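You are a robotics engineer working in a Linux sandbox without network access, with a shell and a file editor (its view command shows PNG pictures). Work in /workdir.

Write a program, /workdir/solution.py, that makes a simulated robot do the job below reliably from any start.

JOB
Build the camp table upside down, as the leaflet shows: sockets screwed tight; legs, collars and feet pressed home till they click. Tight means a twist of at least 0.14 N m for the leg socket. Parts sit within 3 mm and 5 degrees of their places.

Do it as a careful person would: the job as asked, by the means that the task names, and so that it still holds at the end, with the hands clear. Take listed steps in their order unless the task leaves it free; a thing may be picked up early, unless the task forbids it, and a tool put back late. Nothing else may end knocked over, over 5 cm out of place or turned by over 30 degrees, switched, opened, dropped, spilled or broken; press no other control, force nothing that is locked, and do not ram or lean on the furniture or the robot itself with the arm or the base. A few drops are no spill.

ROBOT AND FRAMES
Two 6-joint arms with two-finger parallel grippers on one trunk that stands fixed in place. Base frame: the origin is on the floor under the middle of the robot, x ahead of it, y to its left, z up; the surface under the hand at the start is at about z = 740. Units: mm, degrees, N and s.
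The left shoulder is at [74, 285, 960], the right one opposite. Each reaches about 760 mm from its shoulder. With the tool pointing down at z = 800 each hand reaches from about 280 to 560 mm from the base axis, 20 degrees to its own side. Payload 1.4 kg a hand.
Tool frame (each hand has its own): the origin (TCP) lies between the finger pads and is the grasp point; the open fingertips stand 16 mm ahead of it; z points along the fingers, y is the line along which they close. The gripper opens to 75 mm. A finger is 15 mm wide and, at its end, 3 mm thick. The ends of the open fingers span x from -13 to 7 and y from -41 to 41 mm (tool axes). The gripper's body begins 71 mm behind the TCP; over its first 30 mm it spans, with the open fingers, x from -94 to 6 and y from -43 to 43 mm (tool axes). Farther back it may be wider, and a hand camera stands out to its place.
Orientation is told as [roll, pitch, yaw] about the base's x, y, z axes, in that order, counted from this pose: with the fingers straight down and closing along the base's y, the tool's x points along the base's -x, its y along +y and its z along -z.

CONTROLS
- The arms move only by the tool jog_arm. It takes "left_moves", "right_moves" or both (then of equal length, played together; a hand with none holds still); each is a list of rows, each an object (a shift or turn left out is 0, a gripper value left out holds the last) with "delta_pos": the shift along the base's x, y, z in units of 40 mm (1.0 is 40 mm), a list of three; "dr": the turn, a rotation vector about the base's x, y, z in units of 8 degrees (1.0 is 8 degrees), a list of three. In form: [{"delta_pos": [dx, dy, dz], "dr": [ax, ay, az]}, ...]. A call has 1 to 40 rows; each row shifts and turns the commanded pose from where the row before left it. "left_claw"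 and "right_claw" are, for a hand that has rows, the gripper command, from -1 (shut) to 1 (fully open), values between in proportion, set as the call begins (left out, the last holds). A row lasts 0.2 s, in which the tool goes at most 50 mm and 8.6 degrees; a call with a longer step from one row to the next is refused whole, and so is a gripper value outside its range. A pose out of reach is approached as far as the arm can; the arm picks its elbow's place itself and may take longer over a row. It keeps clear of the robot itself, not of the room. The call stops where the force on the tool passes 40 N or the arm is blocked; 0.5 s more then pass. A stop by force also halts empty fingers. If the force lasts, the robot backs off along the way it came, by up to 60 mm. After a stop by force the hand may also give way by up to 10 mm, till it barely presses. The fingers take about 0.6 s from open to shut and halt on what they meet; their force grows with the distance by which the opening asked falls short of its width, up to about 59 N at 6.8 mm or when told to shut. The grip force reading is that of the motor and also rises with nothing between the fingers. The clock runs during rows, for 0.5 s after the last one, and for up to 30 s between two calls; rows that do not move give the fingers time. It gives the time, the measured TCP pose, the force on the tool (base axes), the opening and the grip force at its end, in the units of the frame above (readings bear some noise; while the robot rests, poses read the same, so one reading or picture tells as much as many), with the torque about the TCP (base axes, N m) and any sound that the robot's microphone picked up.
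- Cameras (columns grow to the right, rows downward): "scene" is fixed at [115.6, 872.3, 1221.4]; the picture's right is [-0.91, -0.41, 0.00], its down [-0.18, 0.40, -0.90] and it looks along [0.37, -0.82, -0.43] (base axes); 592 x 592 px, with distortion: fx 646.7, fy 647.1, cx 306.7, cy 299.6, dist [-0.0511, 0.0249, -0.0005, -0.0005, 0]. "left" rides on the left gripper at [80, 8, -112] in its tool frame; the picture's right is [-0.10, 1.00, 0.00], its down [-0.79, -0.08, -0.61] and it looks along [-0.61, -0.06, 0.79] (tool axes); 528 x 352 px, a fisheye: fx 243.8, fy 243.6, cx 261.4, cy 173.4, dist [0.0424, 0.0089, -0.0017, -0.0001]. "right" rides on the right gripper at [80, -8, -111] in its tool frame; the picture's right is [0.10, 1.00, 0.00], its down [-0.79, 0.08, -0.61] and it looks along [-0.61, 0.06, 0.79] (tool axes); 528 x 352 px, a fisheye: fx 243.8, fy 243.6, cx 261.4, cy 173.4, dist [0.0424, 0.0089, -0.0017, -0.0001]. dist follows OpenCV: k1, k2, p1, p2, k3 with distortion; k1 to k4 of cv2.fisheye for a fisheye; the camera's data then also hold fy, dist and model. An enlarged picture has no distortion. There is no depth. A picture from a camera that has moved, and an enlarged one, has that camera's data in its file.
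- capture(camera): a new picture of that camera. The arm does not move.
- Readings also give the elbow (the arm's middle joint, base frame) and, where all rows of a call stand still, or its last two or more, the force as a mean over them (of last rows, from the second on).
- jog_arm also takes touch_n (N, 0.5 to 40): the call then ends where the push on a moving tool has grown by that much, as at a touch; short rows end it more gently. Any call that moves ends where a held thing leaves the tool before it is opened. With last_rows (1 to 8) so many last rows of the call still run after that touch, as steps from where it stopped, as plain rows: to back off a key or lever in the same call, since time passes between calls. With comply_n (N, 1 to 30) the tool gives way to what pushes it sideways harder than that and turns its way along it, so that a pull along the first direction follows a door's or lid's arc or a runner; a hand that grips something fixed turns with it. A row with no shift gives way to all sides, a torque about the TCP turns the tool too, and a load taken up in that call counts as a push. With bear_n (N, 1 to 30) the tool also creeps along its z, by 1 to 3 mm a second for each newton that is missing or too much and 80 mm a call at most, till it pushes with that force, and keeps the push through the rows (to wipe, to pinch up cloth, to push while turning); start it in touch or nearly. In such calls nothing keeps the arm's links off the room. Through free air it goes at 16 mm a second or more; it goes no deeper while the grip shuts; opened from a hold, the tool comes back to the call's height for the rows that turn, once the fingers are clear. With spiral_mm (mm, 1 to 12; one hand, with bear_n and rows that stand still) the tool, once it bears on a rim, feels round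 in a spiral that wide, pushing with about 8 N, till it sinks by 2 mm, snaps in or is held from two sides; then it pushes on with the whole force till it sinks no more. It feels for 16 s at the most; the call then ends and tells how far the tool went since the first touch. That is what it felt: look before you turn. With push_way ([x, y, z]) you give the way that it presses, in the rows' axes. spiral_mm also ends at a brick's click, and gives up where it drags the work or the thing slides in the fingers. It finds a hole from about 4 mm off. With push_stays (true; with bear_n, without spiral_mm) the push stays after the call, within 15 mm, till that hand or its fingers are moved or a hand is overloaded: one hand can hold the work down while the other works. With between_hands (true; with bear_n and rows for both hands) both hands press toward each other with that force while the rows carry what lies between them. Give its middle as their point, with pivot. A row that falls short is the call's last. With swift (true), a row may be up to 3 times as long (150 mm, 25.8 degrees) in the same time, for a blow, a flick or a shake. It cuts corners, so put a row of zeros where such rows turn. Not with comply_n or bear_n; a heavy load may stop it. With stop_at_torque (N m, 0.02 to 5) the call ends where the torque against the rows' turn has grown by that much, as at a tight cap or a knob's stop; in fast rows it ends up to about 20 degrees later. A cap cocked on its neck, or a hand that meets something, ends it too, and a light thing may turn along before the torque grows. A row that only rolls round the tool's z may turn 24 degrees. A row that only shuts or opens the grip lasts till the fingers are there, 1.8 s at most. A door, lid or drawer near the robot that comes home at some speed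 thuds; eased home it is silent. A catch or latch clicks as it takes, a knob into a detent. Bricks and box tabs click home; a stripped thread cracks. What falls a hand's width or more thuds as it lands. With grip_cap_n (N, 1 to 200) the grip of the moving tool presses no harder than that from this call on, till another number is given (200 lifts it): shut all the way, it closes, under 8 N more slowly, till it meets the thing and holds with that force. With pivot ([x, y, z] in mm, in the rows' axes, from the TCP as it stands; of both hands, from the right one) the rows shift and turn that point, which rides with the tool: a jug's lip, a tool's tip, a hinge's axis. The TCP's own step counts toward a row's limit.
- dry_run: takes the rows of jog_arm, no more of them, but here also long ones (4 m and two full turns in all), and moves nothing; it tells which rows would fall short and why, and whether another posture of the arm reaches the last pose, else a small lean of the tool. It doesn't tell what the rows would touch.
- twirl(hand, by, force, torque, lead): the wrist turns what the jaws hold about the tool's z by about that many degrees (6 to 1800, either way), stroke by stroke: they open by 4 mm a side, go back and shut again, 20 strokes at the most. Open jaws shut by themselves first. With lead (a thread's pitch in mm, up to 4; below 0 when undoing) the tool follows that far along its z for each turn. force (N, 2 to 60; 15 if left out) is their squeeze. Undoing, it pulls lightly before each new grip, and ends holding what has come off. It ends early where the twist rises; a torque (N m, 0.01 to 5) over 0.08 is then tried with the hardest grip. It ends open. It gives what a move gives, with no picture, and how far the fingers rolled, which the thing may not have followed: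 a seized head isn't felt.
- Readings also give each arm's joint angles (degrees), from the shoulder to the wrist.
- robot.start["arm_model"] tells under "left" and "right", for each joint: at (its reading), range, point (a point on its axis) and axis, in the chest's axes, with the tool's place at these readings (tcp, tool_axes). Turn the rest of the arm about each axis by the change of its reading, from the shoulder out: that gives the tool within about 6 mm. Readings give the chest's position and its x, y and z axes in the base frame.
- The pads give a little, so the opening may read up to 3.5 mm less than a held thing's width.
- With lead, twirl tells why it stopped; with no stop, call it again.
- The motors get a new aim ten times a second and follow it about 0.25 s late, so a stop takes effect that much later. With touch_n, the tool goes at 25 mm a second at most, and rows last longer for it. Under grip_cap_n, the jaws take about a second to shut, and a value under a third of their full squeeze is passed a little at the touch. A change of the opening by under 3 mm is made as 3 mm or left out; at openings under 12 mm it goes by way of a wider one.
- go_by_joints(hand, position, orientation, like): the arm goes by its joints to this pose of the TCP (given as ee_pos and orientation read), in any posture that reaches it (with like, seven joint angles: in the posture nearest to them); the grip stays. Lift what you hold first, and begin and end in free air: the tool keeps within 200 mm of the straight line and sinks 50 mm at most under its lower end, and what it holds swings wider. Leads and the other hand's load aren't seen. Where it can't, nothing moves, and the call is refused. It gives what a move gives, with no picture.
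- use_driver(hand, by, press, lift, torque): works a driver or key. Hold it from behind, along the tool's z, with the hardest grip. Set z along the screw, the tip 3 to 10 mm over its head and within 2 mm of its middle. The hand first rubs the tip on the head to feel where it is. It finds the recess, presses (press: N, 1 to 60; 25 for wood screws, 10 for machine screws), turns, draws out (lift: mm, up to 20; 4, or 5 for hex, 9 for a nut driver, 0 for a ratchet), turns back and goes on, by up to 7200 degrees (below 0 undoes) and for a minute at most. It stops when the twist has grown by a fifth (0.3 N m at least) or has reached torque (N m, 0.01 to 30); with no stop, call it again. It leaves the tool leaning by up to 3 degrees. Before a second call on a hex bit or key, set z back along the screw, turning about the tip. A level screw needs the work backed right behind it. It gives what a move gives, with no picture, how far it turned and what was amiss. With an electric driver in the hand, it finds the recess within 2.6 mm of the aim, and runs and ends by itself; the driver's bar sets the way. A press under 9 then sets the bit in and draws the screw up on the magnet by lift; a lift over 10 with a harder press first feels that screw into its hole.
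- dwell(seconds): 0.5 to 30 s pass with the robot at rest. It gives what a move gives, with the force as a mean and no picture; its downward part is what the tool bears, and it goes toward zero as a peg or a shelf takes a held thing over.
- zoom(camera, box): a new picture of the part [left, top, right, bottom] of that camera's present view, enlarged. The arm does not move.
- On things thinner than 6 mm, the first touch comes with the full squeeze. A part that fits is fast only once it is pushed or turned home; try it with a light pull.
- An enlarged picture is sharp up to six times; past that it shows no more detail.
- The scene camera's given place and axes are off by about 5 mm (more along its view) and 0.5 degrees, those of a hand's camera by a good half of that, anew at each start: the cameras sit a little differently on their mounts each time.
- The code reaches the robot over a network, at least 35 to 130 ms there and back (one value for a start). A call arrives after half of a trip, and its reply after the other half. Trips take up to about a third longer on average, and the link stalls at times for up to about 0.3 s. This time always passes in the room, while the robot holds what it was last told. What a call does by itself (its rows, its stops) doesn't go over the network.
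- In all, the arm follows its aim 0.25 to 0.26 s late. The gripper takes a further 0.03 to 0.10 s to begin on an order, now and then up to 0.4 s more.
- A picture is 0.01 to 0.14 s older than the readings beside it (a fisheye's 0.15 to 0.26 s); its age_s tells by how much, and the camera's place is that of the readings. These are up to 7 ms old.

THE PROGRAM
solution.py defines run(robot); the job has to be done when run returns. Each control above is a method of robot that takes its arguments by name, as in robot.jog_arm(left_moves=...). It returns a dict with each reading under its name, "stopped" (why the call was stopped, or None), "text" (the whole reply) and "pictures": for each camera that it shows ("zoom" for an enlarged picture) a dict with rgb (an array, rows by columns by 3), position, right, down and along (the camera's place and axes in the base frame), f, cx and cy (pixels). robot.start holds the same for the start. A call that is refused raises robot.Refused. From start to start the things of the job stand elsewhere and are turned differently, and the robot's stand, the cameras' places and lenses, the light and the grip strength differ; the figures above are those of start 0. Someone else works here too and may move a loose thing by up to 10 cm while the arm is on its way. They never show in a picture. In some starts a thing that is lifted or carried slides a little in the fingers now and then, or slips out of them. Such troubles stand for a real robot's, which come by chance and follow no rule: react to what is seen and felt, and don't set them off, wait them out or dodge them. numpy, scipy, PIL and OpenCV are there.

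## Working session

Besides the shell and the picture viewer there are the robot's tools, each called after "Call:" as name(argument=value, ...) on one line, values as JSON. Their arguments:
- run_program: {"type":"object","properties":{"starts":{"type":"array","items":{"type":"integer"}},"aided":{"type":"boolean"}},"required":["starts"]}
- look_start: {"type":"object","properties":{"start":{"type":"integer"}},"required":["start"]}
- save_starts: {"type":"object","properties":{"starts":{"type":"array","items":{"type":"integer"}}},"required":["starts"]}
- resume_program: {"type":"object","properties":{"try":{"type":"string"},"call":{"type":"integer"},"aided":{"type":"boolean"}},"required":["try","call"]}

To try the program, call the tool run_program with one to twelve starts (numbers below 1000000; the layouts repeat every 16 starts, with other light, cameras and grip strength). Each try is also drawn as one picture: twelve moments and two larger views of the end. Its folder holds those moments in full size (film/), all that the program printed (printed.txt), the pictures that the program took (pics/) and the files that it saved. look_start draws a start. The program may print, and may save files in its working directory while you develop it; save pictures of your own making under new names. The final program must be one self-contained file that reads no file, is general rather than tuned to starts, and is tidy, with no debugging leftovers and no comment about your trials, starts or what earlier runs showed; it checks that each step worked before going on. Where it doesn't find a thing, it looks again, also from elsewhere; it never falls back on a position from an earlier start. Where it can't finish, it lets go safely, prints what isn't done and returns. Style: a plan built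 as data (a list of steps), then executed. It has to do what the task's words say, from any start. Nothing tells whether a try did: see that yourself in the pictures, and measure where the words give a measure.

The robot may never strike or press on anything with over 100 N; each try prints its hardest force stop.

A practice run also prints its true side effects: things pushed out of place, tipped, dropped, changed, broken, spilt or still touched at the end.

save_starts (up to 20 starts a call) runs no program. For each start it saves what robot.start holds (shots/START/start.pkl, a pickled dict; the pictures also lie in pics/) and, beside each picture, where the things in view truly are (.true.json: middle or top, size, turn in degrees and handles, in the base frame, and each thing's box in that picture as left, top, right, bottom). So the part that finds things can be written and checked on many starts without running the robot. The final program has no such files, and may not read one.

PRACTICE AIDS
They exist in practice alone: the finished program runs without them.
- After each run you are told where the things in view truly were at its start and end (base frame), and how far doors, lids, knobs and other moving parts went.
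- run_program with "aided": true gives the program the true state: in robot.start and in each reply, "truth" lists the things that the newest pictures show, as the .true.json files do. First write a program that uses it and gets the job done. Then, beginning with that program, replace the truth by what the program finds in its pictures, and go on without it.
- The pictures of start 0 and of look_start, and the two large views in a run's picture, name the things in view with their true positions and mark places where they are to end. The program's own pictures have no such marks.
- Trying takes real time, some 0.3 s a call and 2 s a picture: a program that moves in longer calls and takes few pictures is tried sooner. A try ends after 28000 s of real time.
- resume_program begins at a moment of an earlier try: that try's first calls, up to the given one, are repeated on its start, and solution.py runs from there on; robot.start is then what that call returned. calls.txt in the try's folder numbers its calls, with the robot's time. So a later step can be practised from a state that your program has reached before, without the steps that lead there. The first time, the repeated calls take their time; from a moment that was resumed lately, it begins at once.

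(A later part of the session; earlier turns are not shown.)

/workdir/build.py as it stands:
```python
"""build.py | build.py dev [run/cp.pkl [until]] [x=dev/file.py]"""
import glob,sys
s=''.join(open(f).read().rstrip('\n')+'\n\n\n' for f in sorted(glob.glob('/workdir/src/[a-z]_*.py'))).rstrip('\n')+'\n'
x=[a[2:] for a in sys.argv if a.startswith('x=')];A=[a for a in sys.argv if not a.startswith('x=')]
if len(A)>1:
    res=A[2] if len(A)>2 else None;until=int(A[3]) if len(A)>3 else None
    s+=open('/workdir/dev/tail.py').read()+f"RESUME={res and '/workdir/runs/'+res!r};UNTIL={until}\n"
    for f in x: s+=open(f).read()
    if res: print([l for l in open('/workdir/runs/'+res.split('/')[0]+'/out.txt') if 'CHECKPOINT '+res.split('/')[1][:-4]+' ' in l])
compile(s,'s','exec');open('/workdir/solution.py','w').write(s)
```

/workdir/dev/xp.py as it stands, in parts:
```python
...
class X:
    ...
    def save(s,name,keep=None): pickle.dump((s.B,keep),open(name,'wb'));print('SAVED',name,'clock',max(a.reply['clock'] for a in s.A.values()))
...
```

```bash
cd /workdir && python build.py && python dev/lint.py; wc solution.py; cmp solution.py /tmp/solution_035.py; cp solution.py /tmp/solution_038.py; grep -n "truth\|open(" solution.py | head; df -h /workdir | tail -1
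```

```text
unused ['run']
no attr set()
unused methods ['screw', 'thread']
lines 2624 long []
  2623  15788 132529 solution.py
solution.py /tmp/solution_035.py differ: byte 70525, line 1473
/dev/vda        252G   17G   65G  21% /
```

Call:
run_program(starts=[132,148,125,126,127,140,133,130,135,128,137,134])

```text
start 132: the program ran to its end; ended at 2795 s after 1908 calls; force stops 0; side effects: none; picture: runs/038_start132/film.png
truly, at the start (base frame, mm): long brace middle [535.0, 485.0, 763.0], turned 0.0 degrees; short brace middle [535.0, 369.0, 763.0], turned 0.0 degrees; long brace middle [535.0, 427.0, 763.0], turned 0.0 degrees; short brace middle [535.0, 311.0, 763.0], turned 0.0 degrees; leg socket middle [354.0, -143.0, 754.0], turned -86.0 degrees; table leg middle [650.0, -112.0, 831.0], turned -90.0 degrees; lock collar middle [468.0, -89.0, 757.0], turned -134.0 degrees; rubber foot middle [565.0, -112.0, 762.0], turned -90.0 degrees; leg socket middle [491.0, -355.0, 754.0], turned 163.0 degrees; table leg middle [650.0, -169.0, 831.0], turned -90.0 degrees; lock collar middle [539.0, -190.0, 757.0], turned -96.0 degrees; rubber foot middle [419.0, -293.0, 762.0], turned -172.0 degrees; leg socket middle [696.0, -374.0, 754.0], turned -107.0 degrees; table leg middle [650.0, -226.0, 831.0], turned -90.0 degrees; lock collar middle [526.0, -228.0, 757.0], turned 9.0 degrees; rubber foot middle [565.0, -226.0, 762.0], turned -90.0 degrees
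truly, at the end (base frame, mm): long brace middle [397.0, 127.0, 865.0], turned -109.0 degrees; short brace middle [519.0, 223.0, 875.0], turned -19.0 degrees; long brace middle [557.0, 72.0, 865.0], turned -109.0 degrees; short brace middle [435.0, -24.0, 875.0], turned -19.0 degrees; leg socket middle [516.0, -51.0, 777.0], turned -25.0 degrees; table leg middle [600.0, 195.0, 855.0], turned -111.0 degrees; lock collar middle [439.0, 250.0, 887.0], turned -164.0 degrees; rubber foot middle [600.0, 195.0, 931.0], turned -120.0 degrees; leg socket middle [355.0, 4.0, 777.0], turned -98.0 degrees; table leg middle [516.0, -51.0, 855.0], turned -70.0 degrees; lock collar middle [600.0, 195.0, 887.0], turned -78.0 degrees; rubber foot middle [439.0, 250.0, 931.0], turned -114.0 degrees; leg socket middle [439.0, 250.0, 777.0], turned 46.0 degrees; table leg middle [355.0, 4.0, 855.0], turned -56.0 degrees; lock collar middle [516.0, -51.0, 887.0], turned 28.0 degrees; rubber foot middle [516.0, -51.0, 931.0], turned -57.0 degrees
Setback: a pose is out of the left arm's reach.
The table is built.

start 148: the program ran to its end; ended at 2755 s after 1832 calls; force stops 0; side effects: none; picture: runs/038_start148/film.png
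truly, at the start (base frame, mm): long brace middle [535.0, 485.0, 763.0], turned 0.0 degrees; short brace middle [535.0, 369.0, 763.0], turned 0.0 degrees; long brace middle [535.0, 427.0, 763.0], turned 0.0 degrees; short brace middle [535.0, 311.0, 763.0], turned 0.0 degrees; leg socket middle [354.0, -143.0, 754.0], turned -86.0 degrees; table leg middle [650.0, -112.0, 831.0], turned -90.0 degrees; lock collar middle [468.0, -89.0, 757.0], turned -134.0 degrees; rubber foot middle [565.0, -112.0, 762.0], turned -90.0 degrees; leg socket middle [491.0, -355.0, 754.0], turned 163.0 degrees; table leg middle [650.0, -169.0, 831.0], turned -90.0 degrees; lock collar middle [539.0, -190.0, 757.0], turned -96.0 degrees; rubber foot middle [419.0, -293.0, 762.0], turned -172.0 degrees; leg socket middle [696.0, -374.0, 754.0], turned -107.0 degrees; table leg middle [650.0, -226.0, 831.0], turned -90.0 degrees; lock collar middle [526.0, -228.0, 757.0], turned 9.0 degrees; rubber foot middle [565.0, -226.0, 762.0], turned -90.0 degrees
truly, at the end (base frame, mm): long brace middle [385.0, 131.0, 865.0], turned -103.0 degrees; short brace middle [498.0, 238.0, 875.0], turned -13.0 degrees; long brace middle [551.0, 92.0, 865.0], turned -103.0 degrees; short brace middle [438.0, -15.0, 875.0], turned -13.0 degrees; leg socket middle [521.0, -35.0, 777.0], turned -21.0 degrees; table leg middle [581.0, 218.0, 855.0], turned 7.0 degrees; lock collar middle [416.0, 257.0, 887.0], turned -173.0 degrees; rubber foot middle [521.0, -35.0, 931.0], turned -117.0 degrees; leg socket middle [355.0, 4.0, 777.0], turned 119.0 degrees; table leg middle [416.0, 257.0, 855.0], turned -44.0 degrees; lock collar middle [521.0, -35.0, 887.0], turned -25.0 degrees; rubber foot middle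 [355.0, 4.0, 931.0], turned -127.0 degrees; leg socket middle [416.0, 257.0, 777.0], turned -148.0 degrees; table leg middle [521.0, -35.0, 855.0], turned -68.0 degrees; lock collar middle [355.0, 4.0, 887.0], turned 43.0 degrees; rubber foot middle [416.0, 257.0, 931.0], turned -59.0 degrees
Setback: a pose is out of the left arm's reach.
Setback: the left arm was stopped: stopped in row 5 (left hand): the arm was blocked; the commanded pose is now the measured one.
Setback: the left arm was stopped: stopped in row 2 (left hand): the arm was blocked; the commanded pose is now the measured one.
Setback: the left arm was stopped: stopped in row 2 (left hand): the arm was blocked; the commanded pose is now the measured one.
Setback: the socket didn't go on.
Setback: the long brace is stuck on the legs.
Setback: the left arm was stopped: stopped in row 12 (left hand): the held thing left the tool; the commanded pose is now the measured one.
Setback: a collar isn't where it should be.
Setback: a foot isn't where it should be.
Setback: the foot didn't go on.
The table is built.

start 125: the program ran to its end; ended at 2048 s after 1290 calls; force stops 0; side effects: none; picture: runs/038_start125/film.png
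truly, at the start (base frame, mm): long brace middle [385.0, 385.0, 763.0], turned 0.0 degrees; short brace middle [385.0, 269.0, 763.0], turned 0.0 degrees; long brace middle [385.0, 327.0, 763.0], turned 0.0 degrees; short brace middle [385.0, 211.0, 763.0], turned 0.0 degrees; leg socket middle [462.0, -431.0, 761.0], turned -86.0 degrees; table leg middle [500.0, -212.0, 831.0], turned -90.0 degrees; lock collar middle [328.0, -209.0, 757.0], turned 15.0 degrees; rubber foot middle [460.0, -196.0, 762.0], turned 59.0 degrees; leg socket middle [238.0, -444.0, 754.0], turned -111.0 degrees; table leg middle [500.0, -269.0, 831.0], turned -90.0 degrees; lock collar middle [615.0, -370.0, 746.0], turned -60.0 degrees; rubber foot middle [269.0, -375.0, 762.0], turned -147.0 degrees; leg socket middle [339.0, -437.0, 759.0], turned -45.0 degrees; table leg middle [500.0, -326.0, 831.0], turned -90.0 degrees; lock collar middle [340.0, -326.0, 757.0], turned -90.0 degrees; rubber foot middle [381.0, -336.0, 762.0], turned 31.0 degrees
truly, at the end (base frame, mm): long brace middle [327.0, 25.0, 865.0], turned -98.0 degrees; short brace middle [431.0, 142.0, 875.0], turned -8.0 degrees; long brace middle [496.0, 0.0, 865.0], turned -98.0 degrees; short brace middle [392.0, -116.0, 875.0], turned -8.0 degrees; leg socket middle [477.0, -128.0, 777.0], turned -140.0 degrees; table leg middle [515.0, 129.0, 855.0], turned -100.0 degrees; lock collar middle [515.0, 129.0, 887.0], turned 48.0 degrees; rubber foot middle [515.0, 129.0, 931.0], turned 110.0 degrees; leg socket middle [346.0, 154.0, 777.0], turned -147.0 degrees; table leg middle [477.0, -128.0, 855.0], turned -67.0 degrees; lock collar middle [308.0, -103.0, 887.0], turned -10.0 degrees; rubber foot middle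 [346.0, 154.0, 931.0], turned -13.0 degrees; leg socket middle [308.0, -103.0, 777.0], turned 157.0 degrees; table leg middle [346.0, 154.0, 855.0], turned -28.0 degrees; lock collar middle [346.0, 154.0, 887.0], turned 3.0 degrees; rubber foot middle [477.0, -128.0, 931.0], turned 52.0 degrees
The table is built.

start 126: the program ran to its end; ended at 2258 s after 1482 calls; force stops 0; side effects: none; picture: runs/038_start126/film.png
truly, at the start (base frame, mm): long brace middle [385.0, 435.0, 763.0], turned 0.0 degrees; short brace middle [385.0, 319.0, 763.0], turned 0.0 degrees; long brace middle [385.0, 377.0, 763.0], turned 0.0 degrees; short brace middle [385.0, 261.0, 763.0], turned 0.0 degrees; leg socket middle [203.0, -374.0, 754.0], turned 159.0 degrees; table leg middle [500.0, -162.0, 831.0], turned -90.0 degrees; lock collar middle [318.0, -152.0, 757.0], turned 95.0 degrees; rubber foot middle [373.0, -148.0, 762.0], turned 90.0 degrees; leg socket middle [305.0, -396.0, 754.0], turned -99.0 degrees; table leg middle [500.0, -219.0, 831.0], turned -90.0 degrees; lock collar middle [218.0, 9.0, 751.0], turned -59.0 degrees; rubber foot middle [349.0, -211.0, 762.0], turned -178.0 degrees; leg socket middle [447.0, -181.0, 765.0], turned 46.0 degrees; table leg middle [500.0, -276.0, 831.0], turned -90.0 degrees; lock collar middle [454.0, -283.0, 757.0], turned 49.0 degrees; rubber foot middle [444.0, -330.0, 762.0], turned 98.0 degrees
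truly, at the end (base frame, mm): long brace middle [332.0, 86.0, 865.0], turned -100.0 degrees; short brace middle [439.0, 198.0, 875.0], turned -10.0 degrees; long brace middle [499.0, 56.0, 865.0], turned -100.0 degrees; short brace middle [392.0, -57.0, 875.0], turned -10.0 degrees; leg socket middle [309.0, -42.0, 777.0], turned 43.0 degrees; table leg middle [523.0, 183.0, 855.0], turned -81.0 degrees; lock collar middle [523.0, 183.0, 887.0], turned 136.0 degrees; rubber foot middle [476.0, -73.0, 931.0], turned 48.0 degrees; leg socket middle [355.0, 214.0, 777.0], turned -63.0 degrees; table leg middle [476.0, -73.0, 855.0], turned -71.0 degrees; lock collar middle [476.0, -73.0, 887.0], turned -56.0 degrees; rubber foot middle [355.0, 214.0, 931.0], turned -134.0 degrees; leg socket middle [523.0, 183.0, 777.0], turned -131.0 degrees; table leg middle [355.0, 214.0, 855.0], turned -104.0 degrees; lock collar middle [309.0, -42.0, 887.0], turned 79.0 degrees; rubber foot middle [523.0, 183.0, 931.0], turned 127.0 degrees
Setback: the collar needs another grip where it lies now.
Setback: a collar isn't where it should be.
Setback: the collar didn't click.
Setback: the foot didn't go on.
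The table is built.

start 127: the program ran to its end; ended at 2139 s after 1352 calls; force stops 0; side effects: none; picture: runs/038_start127/film.png
truly, at the start (base frame, mm): long brace middle [435.0, 435.0, 763.0], turned 0.0 degrees; short brace middle [435.0, 319.0, 763.0], turned 0.0 degrees; long brace middle [435.0, 377.0, 763.0], turned 0.0 degrees; short brace middle [435.0, 261.0, 763.0], turned 0.0 degrees; leg socket middle [512.0, -441.0, 754.0], turned -89.0 degrees; table leg middle [550.0, -162.0, 831.0], turned -90.0 degrees; lock collar middle [390.0, -162.0, 757.0], turned -90.0 degrees; rubber foot middle [483.0, -154.0, 762.0], turned -60.0 degrees; leg socket middle [302.0, -171.0, 765.0], turned 109.0 degrees; table leg middle [550.0, -219.0, 831.0], turned -90.0 degrees; lock collar middle [278.0, -401.0, 746.0], turned 144.0 degrees; rubber foot middle [379.0, -341.0, 762.0], turned 78.0 degrees; leg socket middle [294.0, -239.0, 765.0], turned -29.0 degrees; table leg middle [550.0, -276.0, 831.0], turned -90.0 degrees; lock collar middle [484.0, -288.0, 757.0], turned 38.0 degrees; rubber foot middle [434.0, -266.0, 762.0], turned -131.0 degrees
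truly, at the end (base frame, mm): long brace middle [350.0, 74.0, 865.0], turned -100.0 degrees; short brace middle [456.0, 187.0, 875.0], turned -10.0 degrees; long brace middle [517.0, 43.0, 865.0], turned -100.0 degrees; short brace middle [410.0, -68.0, 875.0], turned -10.0 degrees; leg socket middle [326.0, -54.0, 777.0], turned -80.0 degrees; table leg middle [541.0, 171.0, 855.0], turned -19.0 degrees; lock collar middle [541.0, 171.0, 887.0], turned -76.0 degrees; rubber foot middle [541.0, 171.0, 931.0], turned -53.0 degrees; leg socket middle [541.0, 171.0, 777.0], turned -105.0 degrees; table leg middle [493.0, -84.0, 855.0], turned -60.0 degrees; lock collar middle [326.0, -54.0, 887.0], turned -118.0 degrees; rubber foot middle [373.0, 202.0, 931.0], turned 128.0 degrees; leg socket middle [493.0, -84.0, 777.0], turned 172.0 degrees; table leg middle [373.0, 202.0, 855.0], turned -19.0 degrees; lock collar middle [493.0, -84.0, 887.0], turned 66.0 degrees; rubber foot middle [493.0, -84.0, 931.0], turned -110.0 degrees
Setback: the socket didn't go on.
The table is built.

start 140: the program ran to its end; ended at 2302 s after 1461 calls; force stops 0; side effects: none; picture: runs/038_start140/film.png
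truly, at the start (base frame, mm): long brace middle [535.0, 335.0, 763.0], turned 0.0 degrees; short brace middle [535.0, 219.0, 763.0], turned 0.0 degrees; long brace middle [535.0, 277.0, 763.0], turned 0.0 degrees; short brace middle [535.0, 161.0, 763.0], turned 0.0 degrees; leg socket middle [721.0, -338.0, 754.0], turned 21.0 degrees; table leg middle [650.0, -262.0, 831.0], turned -90.0 degrees; lock collar middle [476.0, -241.0, 757.0], turned 168.0 degrees; rubber foot middle [564.0, -250.0, 762.0], turned 127.0 degrees; leg socket middle [585.0, -493.0, 754.0], turned -167.0 degrees; table leg middle [650.0, -319.0, 831.0], turned -90.0 degrees; lock collar middle [390.0, -202.0, 757.0], turned -46.0 degrees; rubber foot middle [359.0, -105.0, 751.0], turned -65.0 degrees; leg socket middle [513.0, -325.0, 765.0], turned -158.0 degrees; table leg middle [650.0, -376.0, 831.0], turned -90.0 degrees; lock collar middle [521.0, -371.0, 757.0], turned 156.0 degrees; rubber foot middle [565.0, -376.0, 762.0], turned -90.0 degrees
truly, at the end (base frame, mm): long brace middle [409.0, -45.0, 865.0], turned -97.0 degrees; short brace middle [510.0, 73.0, 875.0], turned -7.0 degrees; long brace middle [577.0, -68.0, 865.0], turned -97.0 degrees; short brace middle [476.0, -185.0, 875.0], turned -7.0 degrees; leg socket middle [426.0, 83.0, 777.0], turned -38.0 degrees; table leg middle [426.0, 83.0, 855.0], turned -48.0 degrees; lock collar middle [594.0, 61.0, 887.0], turned 178.0 degrees; rubber foot middle [560.0, -197.0, 931.0], turned 67.0 degrees; leg socket middle [560.0, -197.0, 777.0], turned 130.0 degrees; table leg middle [594.0, 61.0, 855.0], turned -59.0 degrees; lock collar middle [426.0, 83.0, 887.0], turned -69.0 degrees; rubber foot middle [594.0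, 61.0, 931.0], turned -66.0 degrees; leg socket middle [594.0, 61.0, 777.0], turned -94.0 degrees; table leg middle [560.0, -197.0, 855.0], turned -59.0 degrees; lock collar middle [560.0, -197.0, 887.0], turned 174.0 degrees; rubber foot middle [426.0, 83.0, 931.0], turned -33.0 degrees
Setback: the left arm was stopped: it can go no farther that way.
Setback: the right arm was stopped: it can go no farther that way.
The table is built.

start 133: the program ran to its end; ended at 2239 s after 1383 calls; force stops 0; side effects: none; picture: runs/038_start133/film.png
truly, at the start (base frame, mm): long brace middle [435.0, 585.0, 763.0], turned 0.0 degrees; short brace middle [435.0, 469.0, 763.0], turned 0.0 degrees; long brace middle [435.0, 527.0, 763.0], turned 0.0 degrees; short brace middle [435.0, 411.0, 763.0], turned 0.0 degrees; leg socket middle [282.0, 217.0, 765.0], turned 103.0 degrees; table leg middle [550.0, -12.0, 831.0], turned -90.0 degrees; lock collar middle [390.0, -12.0, 757.0], turned -90.0 degrees; rubber foot middle [484.0, -15.0, 762.0], turned 33.0 degrees; leg socket middle [476.0, -275.0, 754.0], turned -92.0 degrees; table leg middle [550.0, -69.0, 831.0], turned -90.0 degrees; lock collar middle [290.0, 145.0, 757.0], turned -35.0 degrees; rubber foot middle [381.0, -206.0, 762.0], turned -41.0 degrees; leg socket middle [631.0, -115.0, 754.0], turned 8.0 degrees; table leg middle [550.0, -126.0, 831.0], turned -90.0 degrees; lock collar middle [513.0, -123.0, 757.0], turned 151.0 degrees; rubber foot middle [411.0, -141.0, 762.0], turned 29.0 degrees
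truly, at the end (base frame, mm): long brace middle [338.0, 244.0, 865.0], turned 77.0 degrees; short brace middle [450.0, 351.0, 875.0], turned -13.0 degrees; long brace middle [503.0, 204.0, 865.0], turned -103.0 degrees; short brace middle [390.0, 98.0, 875.0], turned -13.0 degrees; leg socket middle [533.0, 330.0, 777.0], turned -103.0 degrees; table leg middle [533.0, 330.0, 855.0], turned -53.0 degrees; lock collar middle [533.0, 330.0, 887.0], turned -59.0 degrees; rubber foot middle [533.0, 331.0, 931.0], turned 68.0 degrees; leg socket middle [307.0, 117.0, 777.0], turned -116.0 degrees; table leg middle [307.0, 117.0, 855.0], turned -58.0 degrees; lock collar middle [473.0, 78.0, 887.0], turned -31.0 degrees; rubber foot middle [307.0, 117.0, 931.0], turned -12.0 degrees; leg socket middle [368.0, 370.0, 777.0], turned 113.0 degrees; table leg middle [473.0, 78.0, 855.0], turned -76.0 degrees; lock collar middle [368.0, 370.0, 887.0], turned 161.0 degrees; rubber foot middle [368.0, 370.0, 931.0], turned 83.0 degrees
Setback: a pose is out of the left arm's reach.
The table is built.

start 130: the program ran to its end; ended at 2210 s after 1435 calls; force stops 0; side effects: none; picture: runs/038_start130/film.png
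truly, at the start (base frame, mm): long brace middle [535.0, 385.0, 763.0], turned 0.0 degrees; short brace middle [535.0, 269.0, 763.0], turned 0.0 degrees; long brace middle [535.0, 327.0, 763.0], turned 0.0 degrees; short brace middle [535.0, 211.0, 763.0], turned 0.0 degrees; leg socket middle [364.0, -110.0, 760.0], turned -161.0 degrees; table leg middle [650.0, -212.0, 831.0], turned -90.0 degrees; lock collar middle [461.0, -212.0, 757.0], turned -91.0 degrees; rubber foot middle [553.0, -193.0, 762.0], turned 21.0 degrees; leg socket middle [390.0, -278.0, 765.0], turned -87.0 degrees; table leg middle [650.0, -269.0, 831.0], turned -90.0 degrees; lock collar middle [557.0, -239.0, 757.0], turned 25.0 degrees; rubber foot middle [744.0, -292.0, 751.0], turned 104.0 degrees; leg socket middle [419.0, -440.0, 754.0], turned -66.0 degrees; table leg middle [650.0, -326.0, 831.0], turned -90.0 degrees; lock collar middle [603.0, -373.0, 757.0], turned -164.0 degrees; rubber foot middle [530.0, -316.0, 762.0], turned 169.0 degrees
truly, at the end (base frame, mm): long brace middle [413.0, 20.0, 865.0], turned -99.0 degrees; short brace middle [517.0, 134.0, 875.0], turned -9.0 degrees; long brace middle [580.0, -9.0, 865.0], turned -99.0 degrees; short brace middle [475.0, -123.0, 875.0], turned -9.0 degrees; leg socket middle [601.0, 120.0, 777.0], turned -129.0 degrees; table leg middle [601.0, 120.0, 855.0], turned -50.0 degrees; lock collar middle [559.0, -136.0, 887.0], turned -82.0 degrees; rubber foot middle [559.0, -136.0, 931.0], turned 35.0 degrees; leg socket middle [433.0, 148.0, 777.0], turned -161.0 degrees; table leg middle [559.0, -136.0, 855.0], turned -69.0 degrees; lock collar middle [601.0, 120.0, 887.0], turned 53.0 degrees; rubber foot middle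 [391.0, -109.0, 931.0], turned 137.0 degrees; leg socket middle [559.0, -136.0, 777.0], turned -148.0 degrees; table leg middle [433.0, 148.0, 855.0], turned -29.0 degrees; lock collar middle [391.0, -109.0, 887.0], turned -125.0 degrees; rubber foot middle [601.0, 120.0, 931.0], turned 171.0 degrees
Setback: a pose is out of the right arm's reach.
Setback: a socket isn't where it should be.
The table is built.

start 135: the program ran to its end; ended at 2114 s after 1311 calls; force stops 0; side effects: none; picture: runs/038_start135/film.png
truly, at the start (base frame, mm): long brace middle [535.0, 335.0, 763.0], turned 0.0 degrees; short brace middle [535.0, 219.0, 763.0], turned 0.0 degrees; long brace middle [535.0, 277.0, 763.0], turned 0.0 degrees; short brace middle [535.0, 161.0, 763.0], turned 0.0 degrees; leg socket middle [565.0, -507.0, 754.0], turned 122.0 degrees; table leg middle [650.0, -262.0, 831.0], turned -90.0 degrees; lock collar middle [492.0, -247.0, 757.0], turned 143.0 degrees; rubber foot middle [542.0, -251.0, 762.0], turned -130.0 degrees; leg socket middle [341.0, -123.0, 760.0], turned -165.0 degrees; table leg middle [650.0, -319.0, 831.0], turned -90.0 degrees; lock collar middle [378.0, -238.0, 757.0], turned -111.0 degrees; leg socket middle [356.0, -310.0, 754.0], turned 74.0 degrees; table leg middle [650.0, -376.0, 831.0], turned -90.0 degrees; lock collar middle [486.0, -398.0, 757.0], turned -3.0 degrees; rubber foot middle [565.0, -376.0, 762.0], turned -90.0 degrees; leg socket middle [470.0, -327.0, 765.0], turned -54.0 degrees
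truly, at the end (base frame, mm): long brace middle [414.0, -52.0, 865.0], turned -97.0 degrees; short brace middle [514.0, 67.0, 875.0], turned -7.0 degrees; long brace middle [583.0, -72.0, 865.0], turned -97.0 degrees; short brace middle [483.0, -191.0, 875.0], turned -7.0 degrees; leg socket middle [430.0, 78.0, 777.0], turned 139.0 degrees; table leg middle [599.0, 57.0, 855.0], turned -57.0 degrees; lock collar middle [430.0, 78.0, 887.0], turned 174.0 degrees; rubber foot middle [599.0, 57.0, 931.0], turned -130.0 degrees; leg socket middle [599.0, 57.0, 777.0], turned -142.0 degrees; table leg middle [568.0, -201.0, 855.0], turned -66.0 degrees; lock collar middle [599.0, 57.0, 887.0], turned -150.0 degrees; rubber foot middle [568.0, -201.0, 931.0], turned 22.0 degrees; leg socket middle [399.0, -181.0, 777.0], turned -59.0 degrees; table leg middle [430.0, 78.0, 855.0], turned -66.0 degrees; lock collar middle [399.0, -181.0, 887.0], turned 32.0 degrees; rubber foot middle [430.0, 78.0, 931.0], turned -37.0 degrees
Setback: the right arm was stopped: it can go no farther that way.
Setback: the long brace is stuck on the legs.
The table is built.

start 128: the program ran to its end; ended at 2038 s after 1350 calls; force stops 0; side effects: none; picture: runs/038_start128/film.png
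truly, at the start (base frame, mm): long brace middle [435.0, 435.0, 763.0], turned 0.0 degrees; short brace middle [435.0, 319.0, 763.0], turned 0.0 degrees; long brace middle [435.0, 377.0, 763.0], turned 0.0 degrees; short brace middle [435.0, 261.0, 763.0], turned 0.0 degrees; leg socket middle [369.0, -227.0, 765.0], turned 128.0 degrees; table leg middle [550.0, -162.0, 831.0], turned -90.0 degrees; lock collar middle [374.0, -164.0, 757.0], turned 56.0 degrees; rubber foot middle [465.0, -162.0, 762.0], turned -90.0 degrees; leg socket middle [516.0, -404.0, 754.0], turned 124.0 degrees; table leg middle [550.0, -219.0, 831.0], turned -90.0 degrees; lock collar middle [440.0, -224.0, 757.0], turned 167.0 degrees; rubber foot middle [570.0, -423.0, 751.0], turned -133.0 degrees; leg socket middle [628.0, -298.0, 754.0], turned -20.0 degrees; table leg middle [550.0, -276.0, 831.0], turned -90.0 degrees; lock collar middle [443.0, -318.0, 757.0], turned 43.0 degrees; rubber foot middle [512.0, -288.0, 762.0], turned -141.0 degrees
truly, at the end (base frame, mm): long brace middle [330.0, 63.0, 865.0], turned -102.0 degrees; short brace middle [440.0, 173.0, 875.0], turned -12.0 degrees; long brace middle [496.0, 28.0, 865.0], turned -102.0 degrees; short brace middle [386.0, -81.0, 875.0], turned -12.0 degrees; leg socket middle [523.0, 155.0, 777.0], turned -155.0 degrees; table leg middle [523.0, 155.0, 855.0], turned -21.0 degrees; lock collar middle [523.0, 155.0, 887.0], turned 85.0 degrees; rubber foot middle [523.0, 155.0, 931.0], turned -72.0 degrees; leg socket middle [469.0, -99.0, 777.0], turned 169.0 degrees; table leg middle [469.0, -99.0, 855.0], turned -72.0 degrees; lock collar middle [469.0, -99.0, 887.0], turned -175.0 degrees; rubber foot middle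 [469.0, -99.0, 931.0], turned -97.0 degrees; leg socket middle [356.0, 191.0, 777.0], turned 4.0 degrees; table leg middle [303.0, -64.0, 855.0], turned -53.0 degrees; lock collar middle [356.0, 191.0, 887.0], turned 82.0 degrees; rubber foot middle [356.0, 191.0, 931.0], turned -79.0 degrees
Setback: the foot didn't go on.
The table is built.

start 137: the program ran to its end; ended at 2115 s after 1362 calls; force stops 0; side effects: none; picture: runs/038_start137/film.png
truly, at the start (base frame, mm): long brace middle [385.0, 485.0, 763.0], turned 0.0 degrees; short brace middle [385.0, 369.0, 763.0], turned 0.0 degrees; long brace middle [385.0, 427.0, 763.0], turned 0.0 degrees; short brace middle [385.0, 311.0, 763.0], turned 0.0 degrees; leg socket middle [201.0, -325.0, 754.0], turned -130.0 degrees; table leg middle [500.0, -112.0, 831.0], turned -90.0 degrees; lock collar middle [317.0, -98.0, 757.0], turned -118.0 degrees; rubber foot middle [380.0, -88.0, 762.0], turned -29.0 degrees; leg socket middle [351.0, -356.0, 754.0], turned 123.0 degrees; table leg middle [500.0, -169.0, 831.0], turned -90.0 degrees; lock collar middle [461.0, -291.0, 757.0], turned -146.0 degrees; rubber foot middle [555.0, -293.0, 751.0], turned -60.0 degrees; leg socket middle [236.0, -94.0, 765.0], turned 44.0 degrees; table leg middle [500.0, -226.0, 831.0], turned -90.0 degrees; lock collar middle [340.0, -226.0, 757.0], turned -90.0 degrees; rubber foot middle [453.0, -241.0, 762.0], turned 176.0 degrees
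truly, at the end (base frame, mm): long brace middle [325.0, 139.0, 865.0], turned -97.0 degrees; short brace middle [425.0, 258.0, 875.0], turned -7.0 degrees; long brace middle [494.0, 118.0, 865.0], turned -97.0 degrees; short brace middle [392.0, 0.0, 875.0], turned -7.0 degrees; leg socket middle [308.0, 10.0, 777.0], turned -53.0 degrees; table leg middle [510.0, 247.0, 855.0], turned -97.0 degrees; lock collar middle [341.0, 268.0, 887.0], turned -138.0 degrees; rubber foot middle [477.0, -11.0, 931.0], turned -41.0 degrees; leg socket middle [341.0, 268.0, 777.0], turned 68.0 degrees; table leg middle [477.0, -11.0, 855.0], turned -67.0 degrees; lock collar middle [477.0, -11.0, 887.0], turned -114.0 degrees; rubber foot middle [308.0, 10.0, 931.0], turned -6.0 degrees; leg socket middle [477.0, -11.0, 777.0], turned -125.0 degrees; table leg middle [341.0, 268.0, 855.0], turned -108.0 degrees; lock collar middle [510.0, 247.0, 887.0], turned -49.0 degrees; rubber foot middle [510.0, 247.0, 931.0], turned 176.0 degrees
Setback: the left arm was stopped: it can go no farther that way.
Setback: a socket isn't where it should be.
The table is built.

start 134: the program ran to its end; ended at 2017 s after 1312 calls; force stops 0; side effects: none; picture: runs/038_start134/film.png
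truly, at the start (base frame, mm): long brace middle [485.0, 435.0, 763.0], turned 0.0 degrees; short brace middle [485.0, 319.0, 763.0], turned 0.0 degrees; long brace middle [485.0, 377.0, 763.0], turned 0.0 degrees; short brace middle [485.0, 261.0, 763.0], turned 0.0 degrees; leg socket middle [482.0, -231.0, 765.0], turned 0.0 degrees; table leg middle [600.0, -162.0, 831.0], turned -90.0 degrees; lock collar middle [440.0, -148.0, 757.0], turned -150.0 degrees; rubber foot middle [486.0, -138.0, 762.0], turned 106.0 degrees; leg socket middle [540.0, -240.0, 765.0], turned -3.0 degrees; table leg middle [600.0, -219.0, 831.0], turned -90.0 degrees; lock collar middle [309.0, -235.0, 746.0], turned 7.0 degrees; rubber foot middle [307.0, 5.0, 751.0], turned -64.0 degrees; leg socket middle [301.0, -132.0, 754.0], turned 113.0 degrees; table leg middle [600.0, -276.0, 831.0], turned -90.0 degrees; lock collar middle [440.0, -276.0, 757.0], turned -90.0 degrees; rubber foot middle [513.0, -330.0, 762.0], turned 145.0 degrees
truly, at the end (base frame, mm): long brace middle [359.0, 70.0, 865.0], turned -99.0 degrees; short brace middle [463.0, 185.0, 875.0], turned -9.0 degrees; long brace middle [527.0, 44.0, 865.0], turned -99.0 degrees; short brace middle [423.0, -72.0, 875.0], turned -9.0 degrees; leg socket middle [339.0, -59.0, 777.0], turned -78.0 degrees; table leg middle [547.0, 172.0, 855.0], turned -29.0 degrees; lock collar middle [379.0, 198.0, 887.0], turned -161.0 degrees; rubber foot middle [507.0, -85.0, 931.0], turned 107.0 degrees; leg socket middle [507.0, -85.0, 777.0], turned -161.0 degrees; table leg middle [507.0, -85.0, 855.0], turned -70.0 degrees; lock collar middle [507.0, -85.0, 887.0], turned -7.0 degrees; rubber foot middle [547.0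, 172.0, 931.0], turned 142.0 degrees; leg socket middle [547.0, 172.0, 777.0], turned 114.0 degrees; table leg middle [379.0, 198.0, 855.0], turned -19.0 degrees; lock collar middle [547.0, 172.0, 887.0], turned -17.0 degrees; rubber foot middle [379.0, 198.0, 931.0], turned -153.0 degrees
Setback: a collar isn't where it should be.
The table is built.
```

View /workdir/runs/038_start148/film.png

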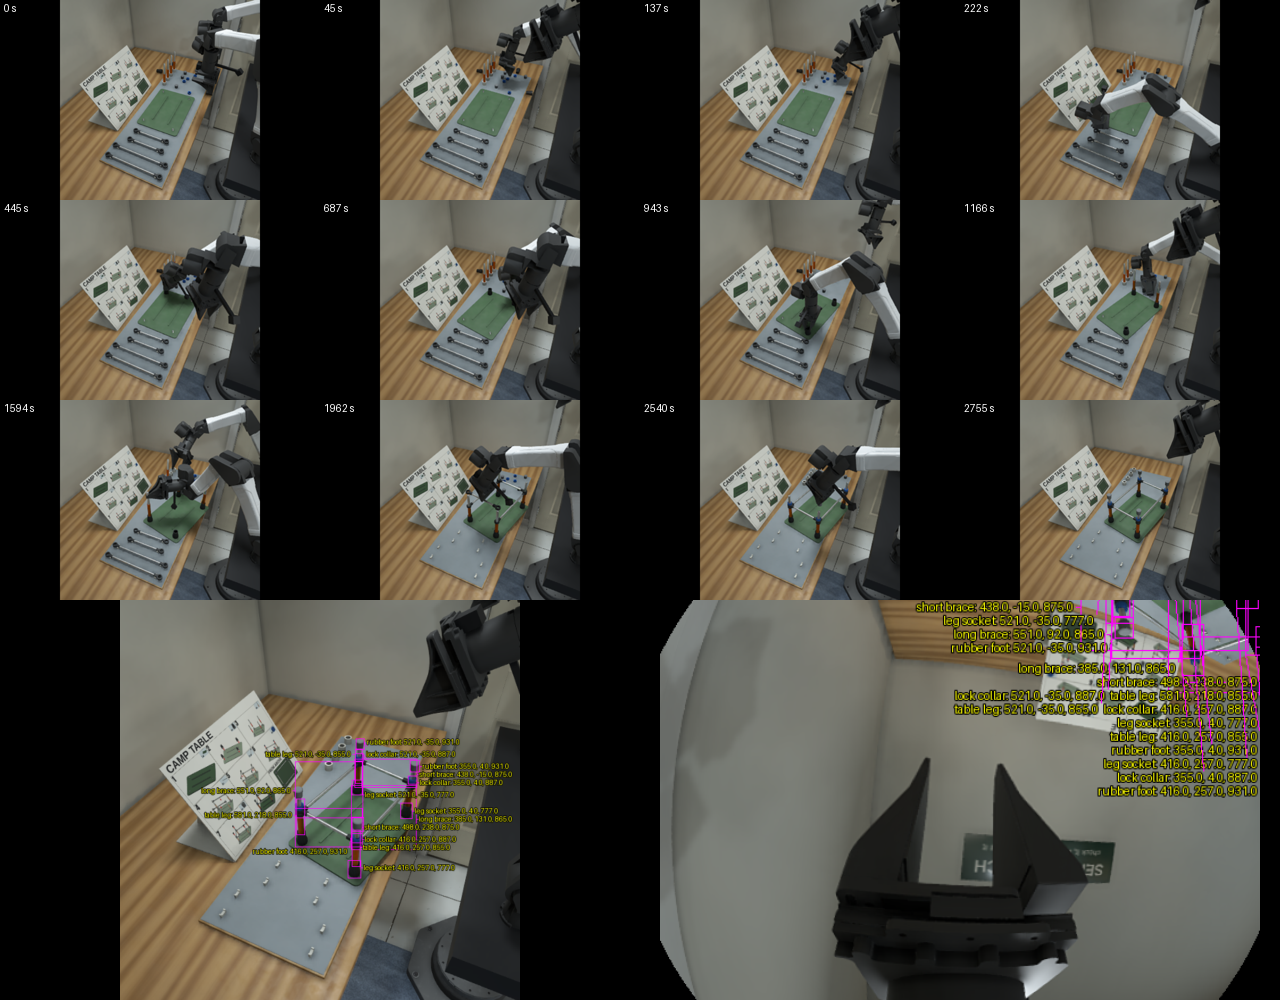

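```bash
cd /workdir && cmp solution.py /tmp/solution_038.py && echo same; ls runs/038_start148 runs/038_start148/film; grep -n -i -E "trial|earlier run|start [0-9]|debug|truth|pickle|imwrite|TODO" solution.py | head; grep -n "^import\|^from\|print(" solution.py; cat tile.py | head -30; for d in runs/038_*; do echo $d $(grep -c -i thud $d/calls.txt); done; head -5 runs/038_start148/calls.txt | cut -c1-300
```

```text
same
runs/038_start148:
calls.txt
film
film.png
pics
printed.txt
solution.py

runs/038_start148/film:
00_0s.png
01_45s.png
02_137s.png
03_222s.png
04_445s.png
05_687s.png
06_943s.png
07_1166s.png
08_1594s.png
09_1962s.png
10_2540s.png
11_2755s.png
8:import contextlib
9:import copy
10:import functools
11:import itertools
12:import math
13:import re
14:from dataclasses import dataclass, field, replace
16:import cv2
17:import numpy as np
18:from scipy.linalg import block_diag
19:from scipy.ndimage import gaussian_filter1d, maximum_filter1d
20:from scipy.sparse.csgraph import dijkstra
21:from scipy.spatial.distance import cdist
22:from scipy.spatial.transform import Rotation
2577:            print(f"Setback: {setback}.")
2607:        print(f"Not done: {names}." if undone else "The table is built.")
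import sys
from PIL import Image, ImageDraw
def tile(out, files, cols=2, scale=1.0, label=True):
    ims=[Image.open(f).convert('RGB') for f in files]
    ims=[i.resize((int(i.width*scale),int(i.height*scale)),Image.LANCZOS) if scale!=1 else i for i in ims]
    w=max(i.width for i in ims);h=max(i.height for i in ims)
    rows=(len(ims)+cols-1)//cols
    W=Image.new('RGB',(w*cols,h*rows))
    d=ImageDraw.Draw(W)
    for k,i in enumerate(ims):
        W.paste(i,((k%cols)*w,(k//cols)*h))
        if label: d.text(((k%cols)*w+3,(k//cols)*h+3),files[k].split('/')[-1],fill=(255,255,0))
    W.save(out)
if __name__=='__main__':
    tile(sys.argv[1],sys.argv[4:],int(sys.argv[2]),float(sys.argv[3]))
runs/038_start125 0
runs/038_start126 0
runs/038_start127 0
runs/038_start128 0
runs/038_start130 0
runs/038_start132 0
runs/038_start133 0
runs/038_start134 0
runs/038_start135 0
runs/038_start137 0
runs/038_start140 0
runs/038_start148 0
1 0.1 s capture
2 0.2 s capture
3 0.3 s capture
4 4.9 s jog_arm
5 7.2 s jog_arm
```

```bash
cd /workdir && python - <<'E'
import glob
from PIL import Image, ImageDraw
import numpy as np
order=[132,148,125,126,127,140,133,130,135,128,137,134]
for part,name in ((order[:6],'a'),(order[6:],'b')):
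    W=Image.new('RGB',(3*600,2*600))
    for k,s in enumerate(part):
        f=sorted(glob.glob(f'runs/038_start{s}/film/11_*'))[0]
        im=Image.open(f).convert('RGB'); a=np.asarray(im).astype(int)
        m=(a[...,0]>a[...,1]*1.9)&(a[...,0]>70)&(a[...,0]>a[...,2]*3)
        g=(a[...,1]>a[...,0]*1.15)&(a[...,1]>a[...,2]*1.2)&(a[...,1]>55)
        import cv2
        n,l,st,c=cv2.connectedComponentsWithStats(cv2.dilate(g.astype('uint8'),np.ones((7,7),'uint8')))
        i=1+np.argmax(st[1:,4]); x,y,w,h=st[i,:4]; cx,cy=x+w/2,y+h/2-25
        r=max(w,h)*0.62+25
        W.paste(im.crop((int(cx-r),int(cy-r),int(cx+r),int(cy+r))).resize((600,600),Image.LANCZOS),((k%3)*600,(k//3)*600))
        ImageDraw.Draw(W).text(((k%3)*600+4,(k//3)*600+4),str(s),fill=(255,255,0))
    W.save(f'/tmp/end038_{name}.png')
E
sed -n 2560,2623p solution.py
```

```text
    def recover(self):
        """Frees both hands after a setback, sees where the top is, and looks for what has gone missing."""
        for arm in list(self.arms.values()) * 4:
            if arm.grasp and not self.attempt(self.free_hand, arm):
                self.world.whim += 1.5
        self.belief.loosen("top", [1.5, 3, 3])
        middle = self.belief.top[:3, 3]
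        list(self.lookouts(self.nearer_arm(middle), [middle], 260, 1))
        if self.last_seen is not None:
            self.attempt(self.survey, STOCK)

    def attempt(self, action, *arguments):
        """Tells whether an action went through; a fit that breaks down counts as a setback too."""
        try:
            action(*arguments)
        except (Setback, ValueError) as setback:
            print(f"Setback: {setback}.")
            return False
        return True

    def perform(self, step):
        self.clicks_counted = self.link.clicks
        getattr(self, step.action)(step)

    def build(self, plan):
        """Works through the plan, kind by kind; a step that fails is put off and tried another way."""
        for kind, steps in itertools.groupby(plan, lambda step: step.kind):
            if kind not in TOPPINGS:
                self.fetch_early(plan)
            waiting = [(step, 0) for step in steps]
            while waiting:
                step, failures = waiting.pop(0)
                if failures == ATTEMPTS:
                    return
                self.world.whim = 0.4 * failures
                if not self.attempt(self.perform, step):
                    waiting.append((step, failures + 1))
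                    self.recover()

    def finish(self, plan):
        """Takes the hands out of the way and tells what isn't done."""
        for arm in self.arms.values():
            if not self.world.held(arm.hand):
                self.attempt(self.park, arm)
        undone = [step for step in plan if not getattr(self.world.fitted(step.kind, step.slot), "done", False)]
        names = ", ".join(f"{step.kind} at corner {step.slot}" for step in undone)
        print(f"Not done: {names}." if undone else "The table is built.")


PLAN = ([Step("socket", slot, "screw") for slot in (1, 0, 2, 3)]
        + [Step("leg", slot, "press") for slot in (1, 0, 3, 2)]
        + [Step("long brace", slot, "thread") for slot in (0, 2)]
        + [Step("short brace", slot, "thread") for slot in (0, 1)]
        + [Step("collar", slot, "press") for slot in (1, 0, 3, 2)]
        + [Step("foot", slot, "press") for slot in (1, 0, 3, 2)])


def run(robot):
    builder = Builder(robot)
    if any(builder.attempt(builder.get_bearings) for _ in range(3)):
        builder.attempt(builder.survey, STOCK)
        builder.build(PLAN)
    builder.finish(PLAN)
```

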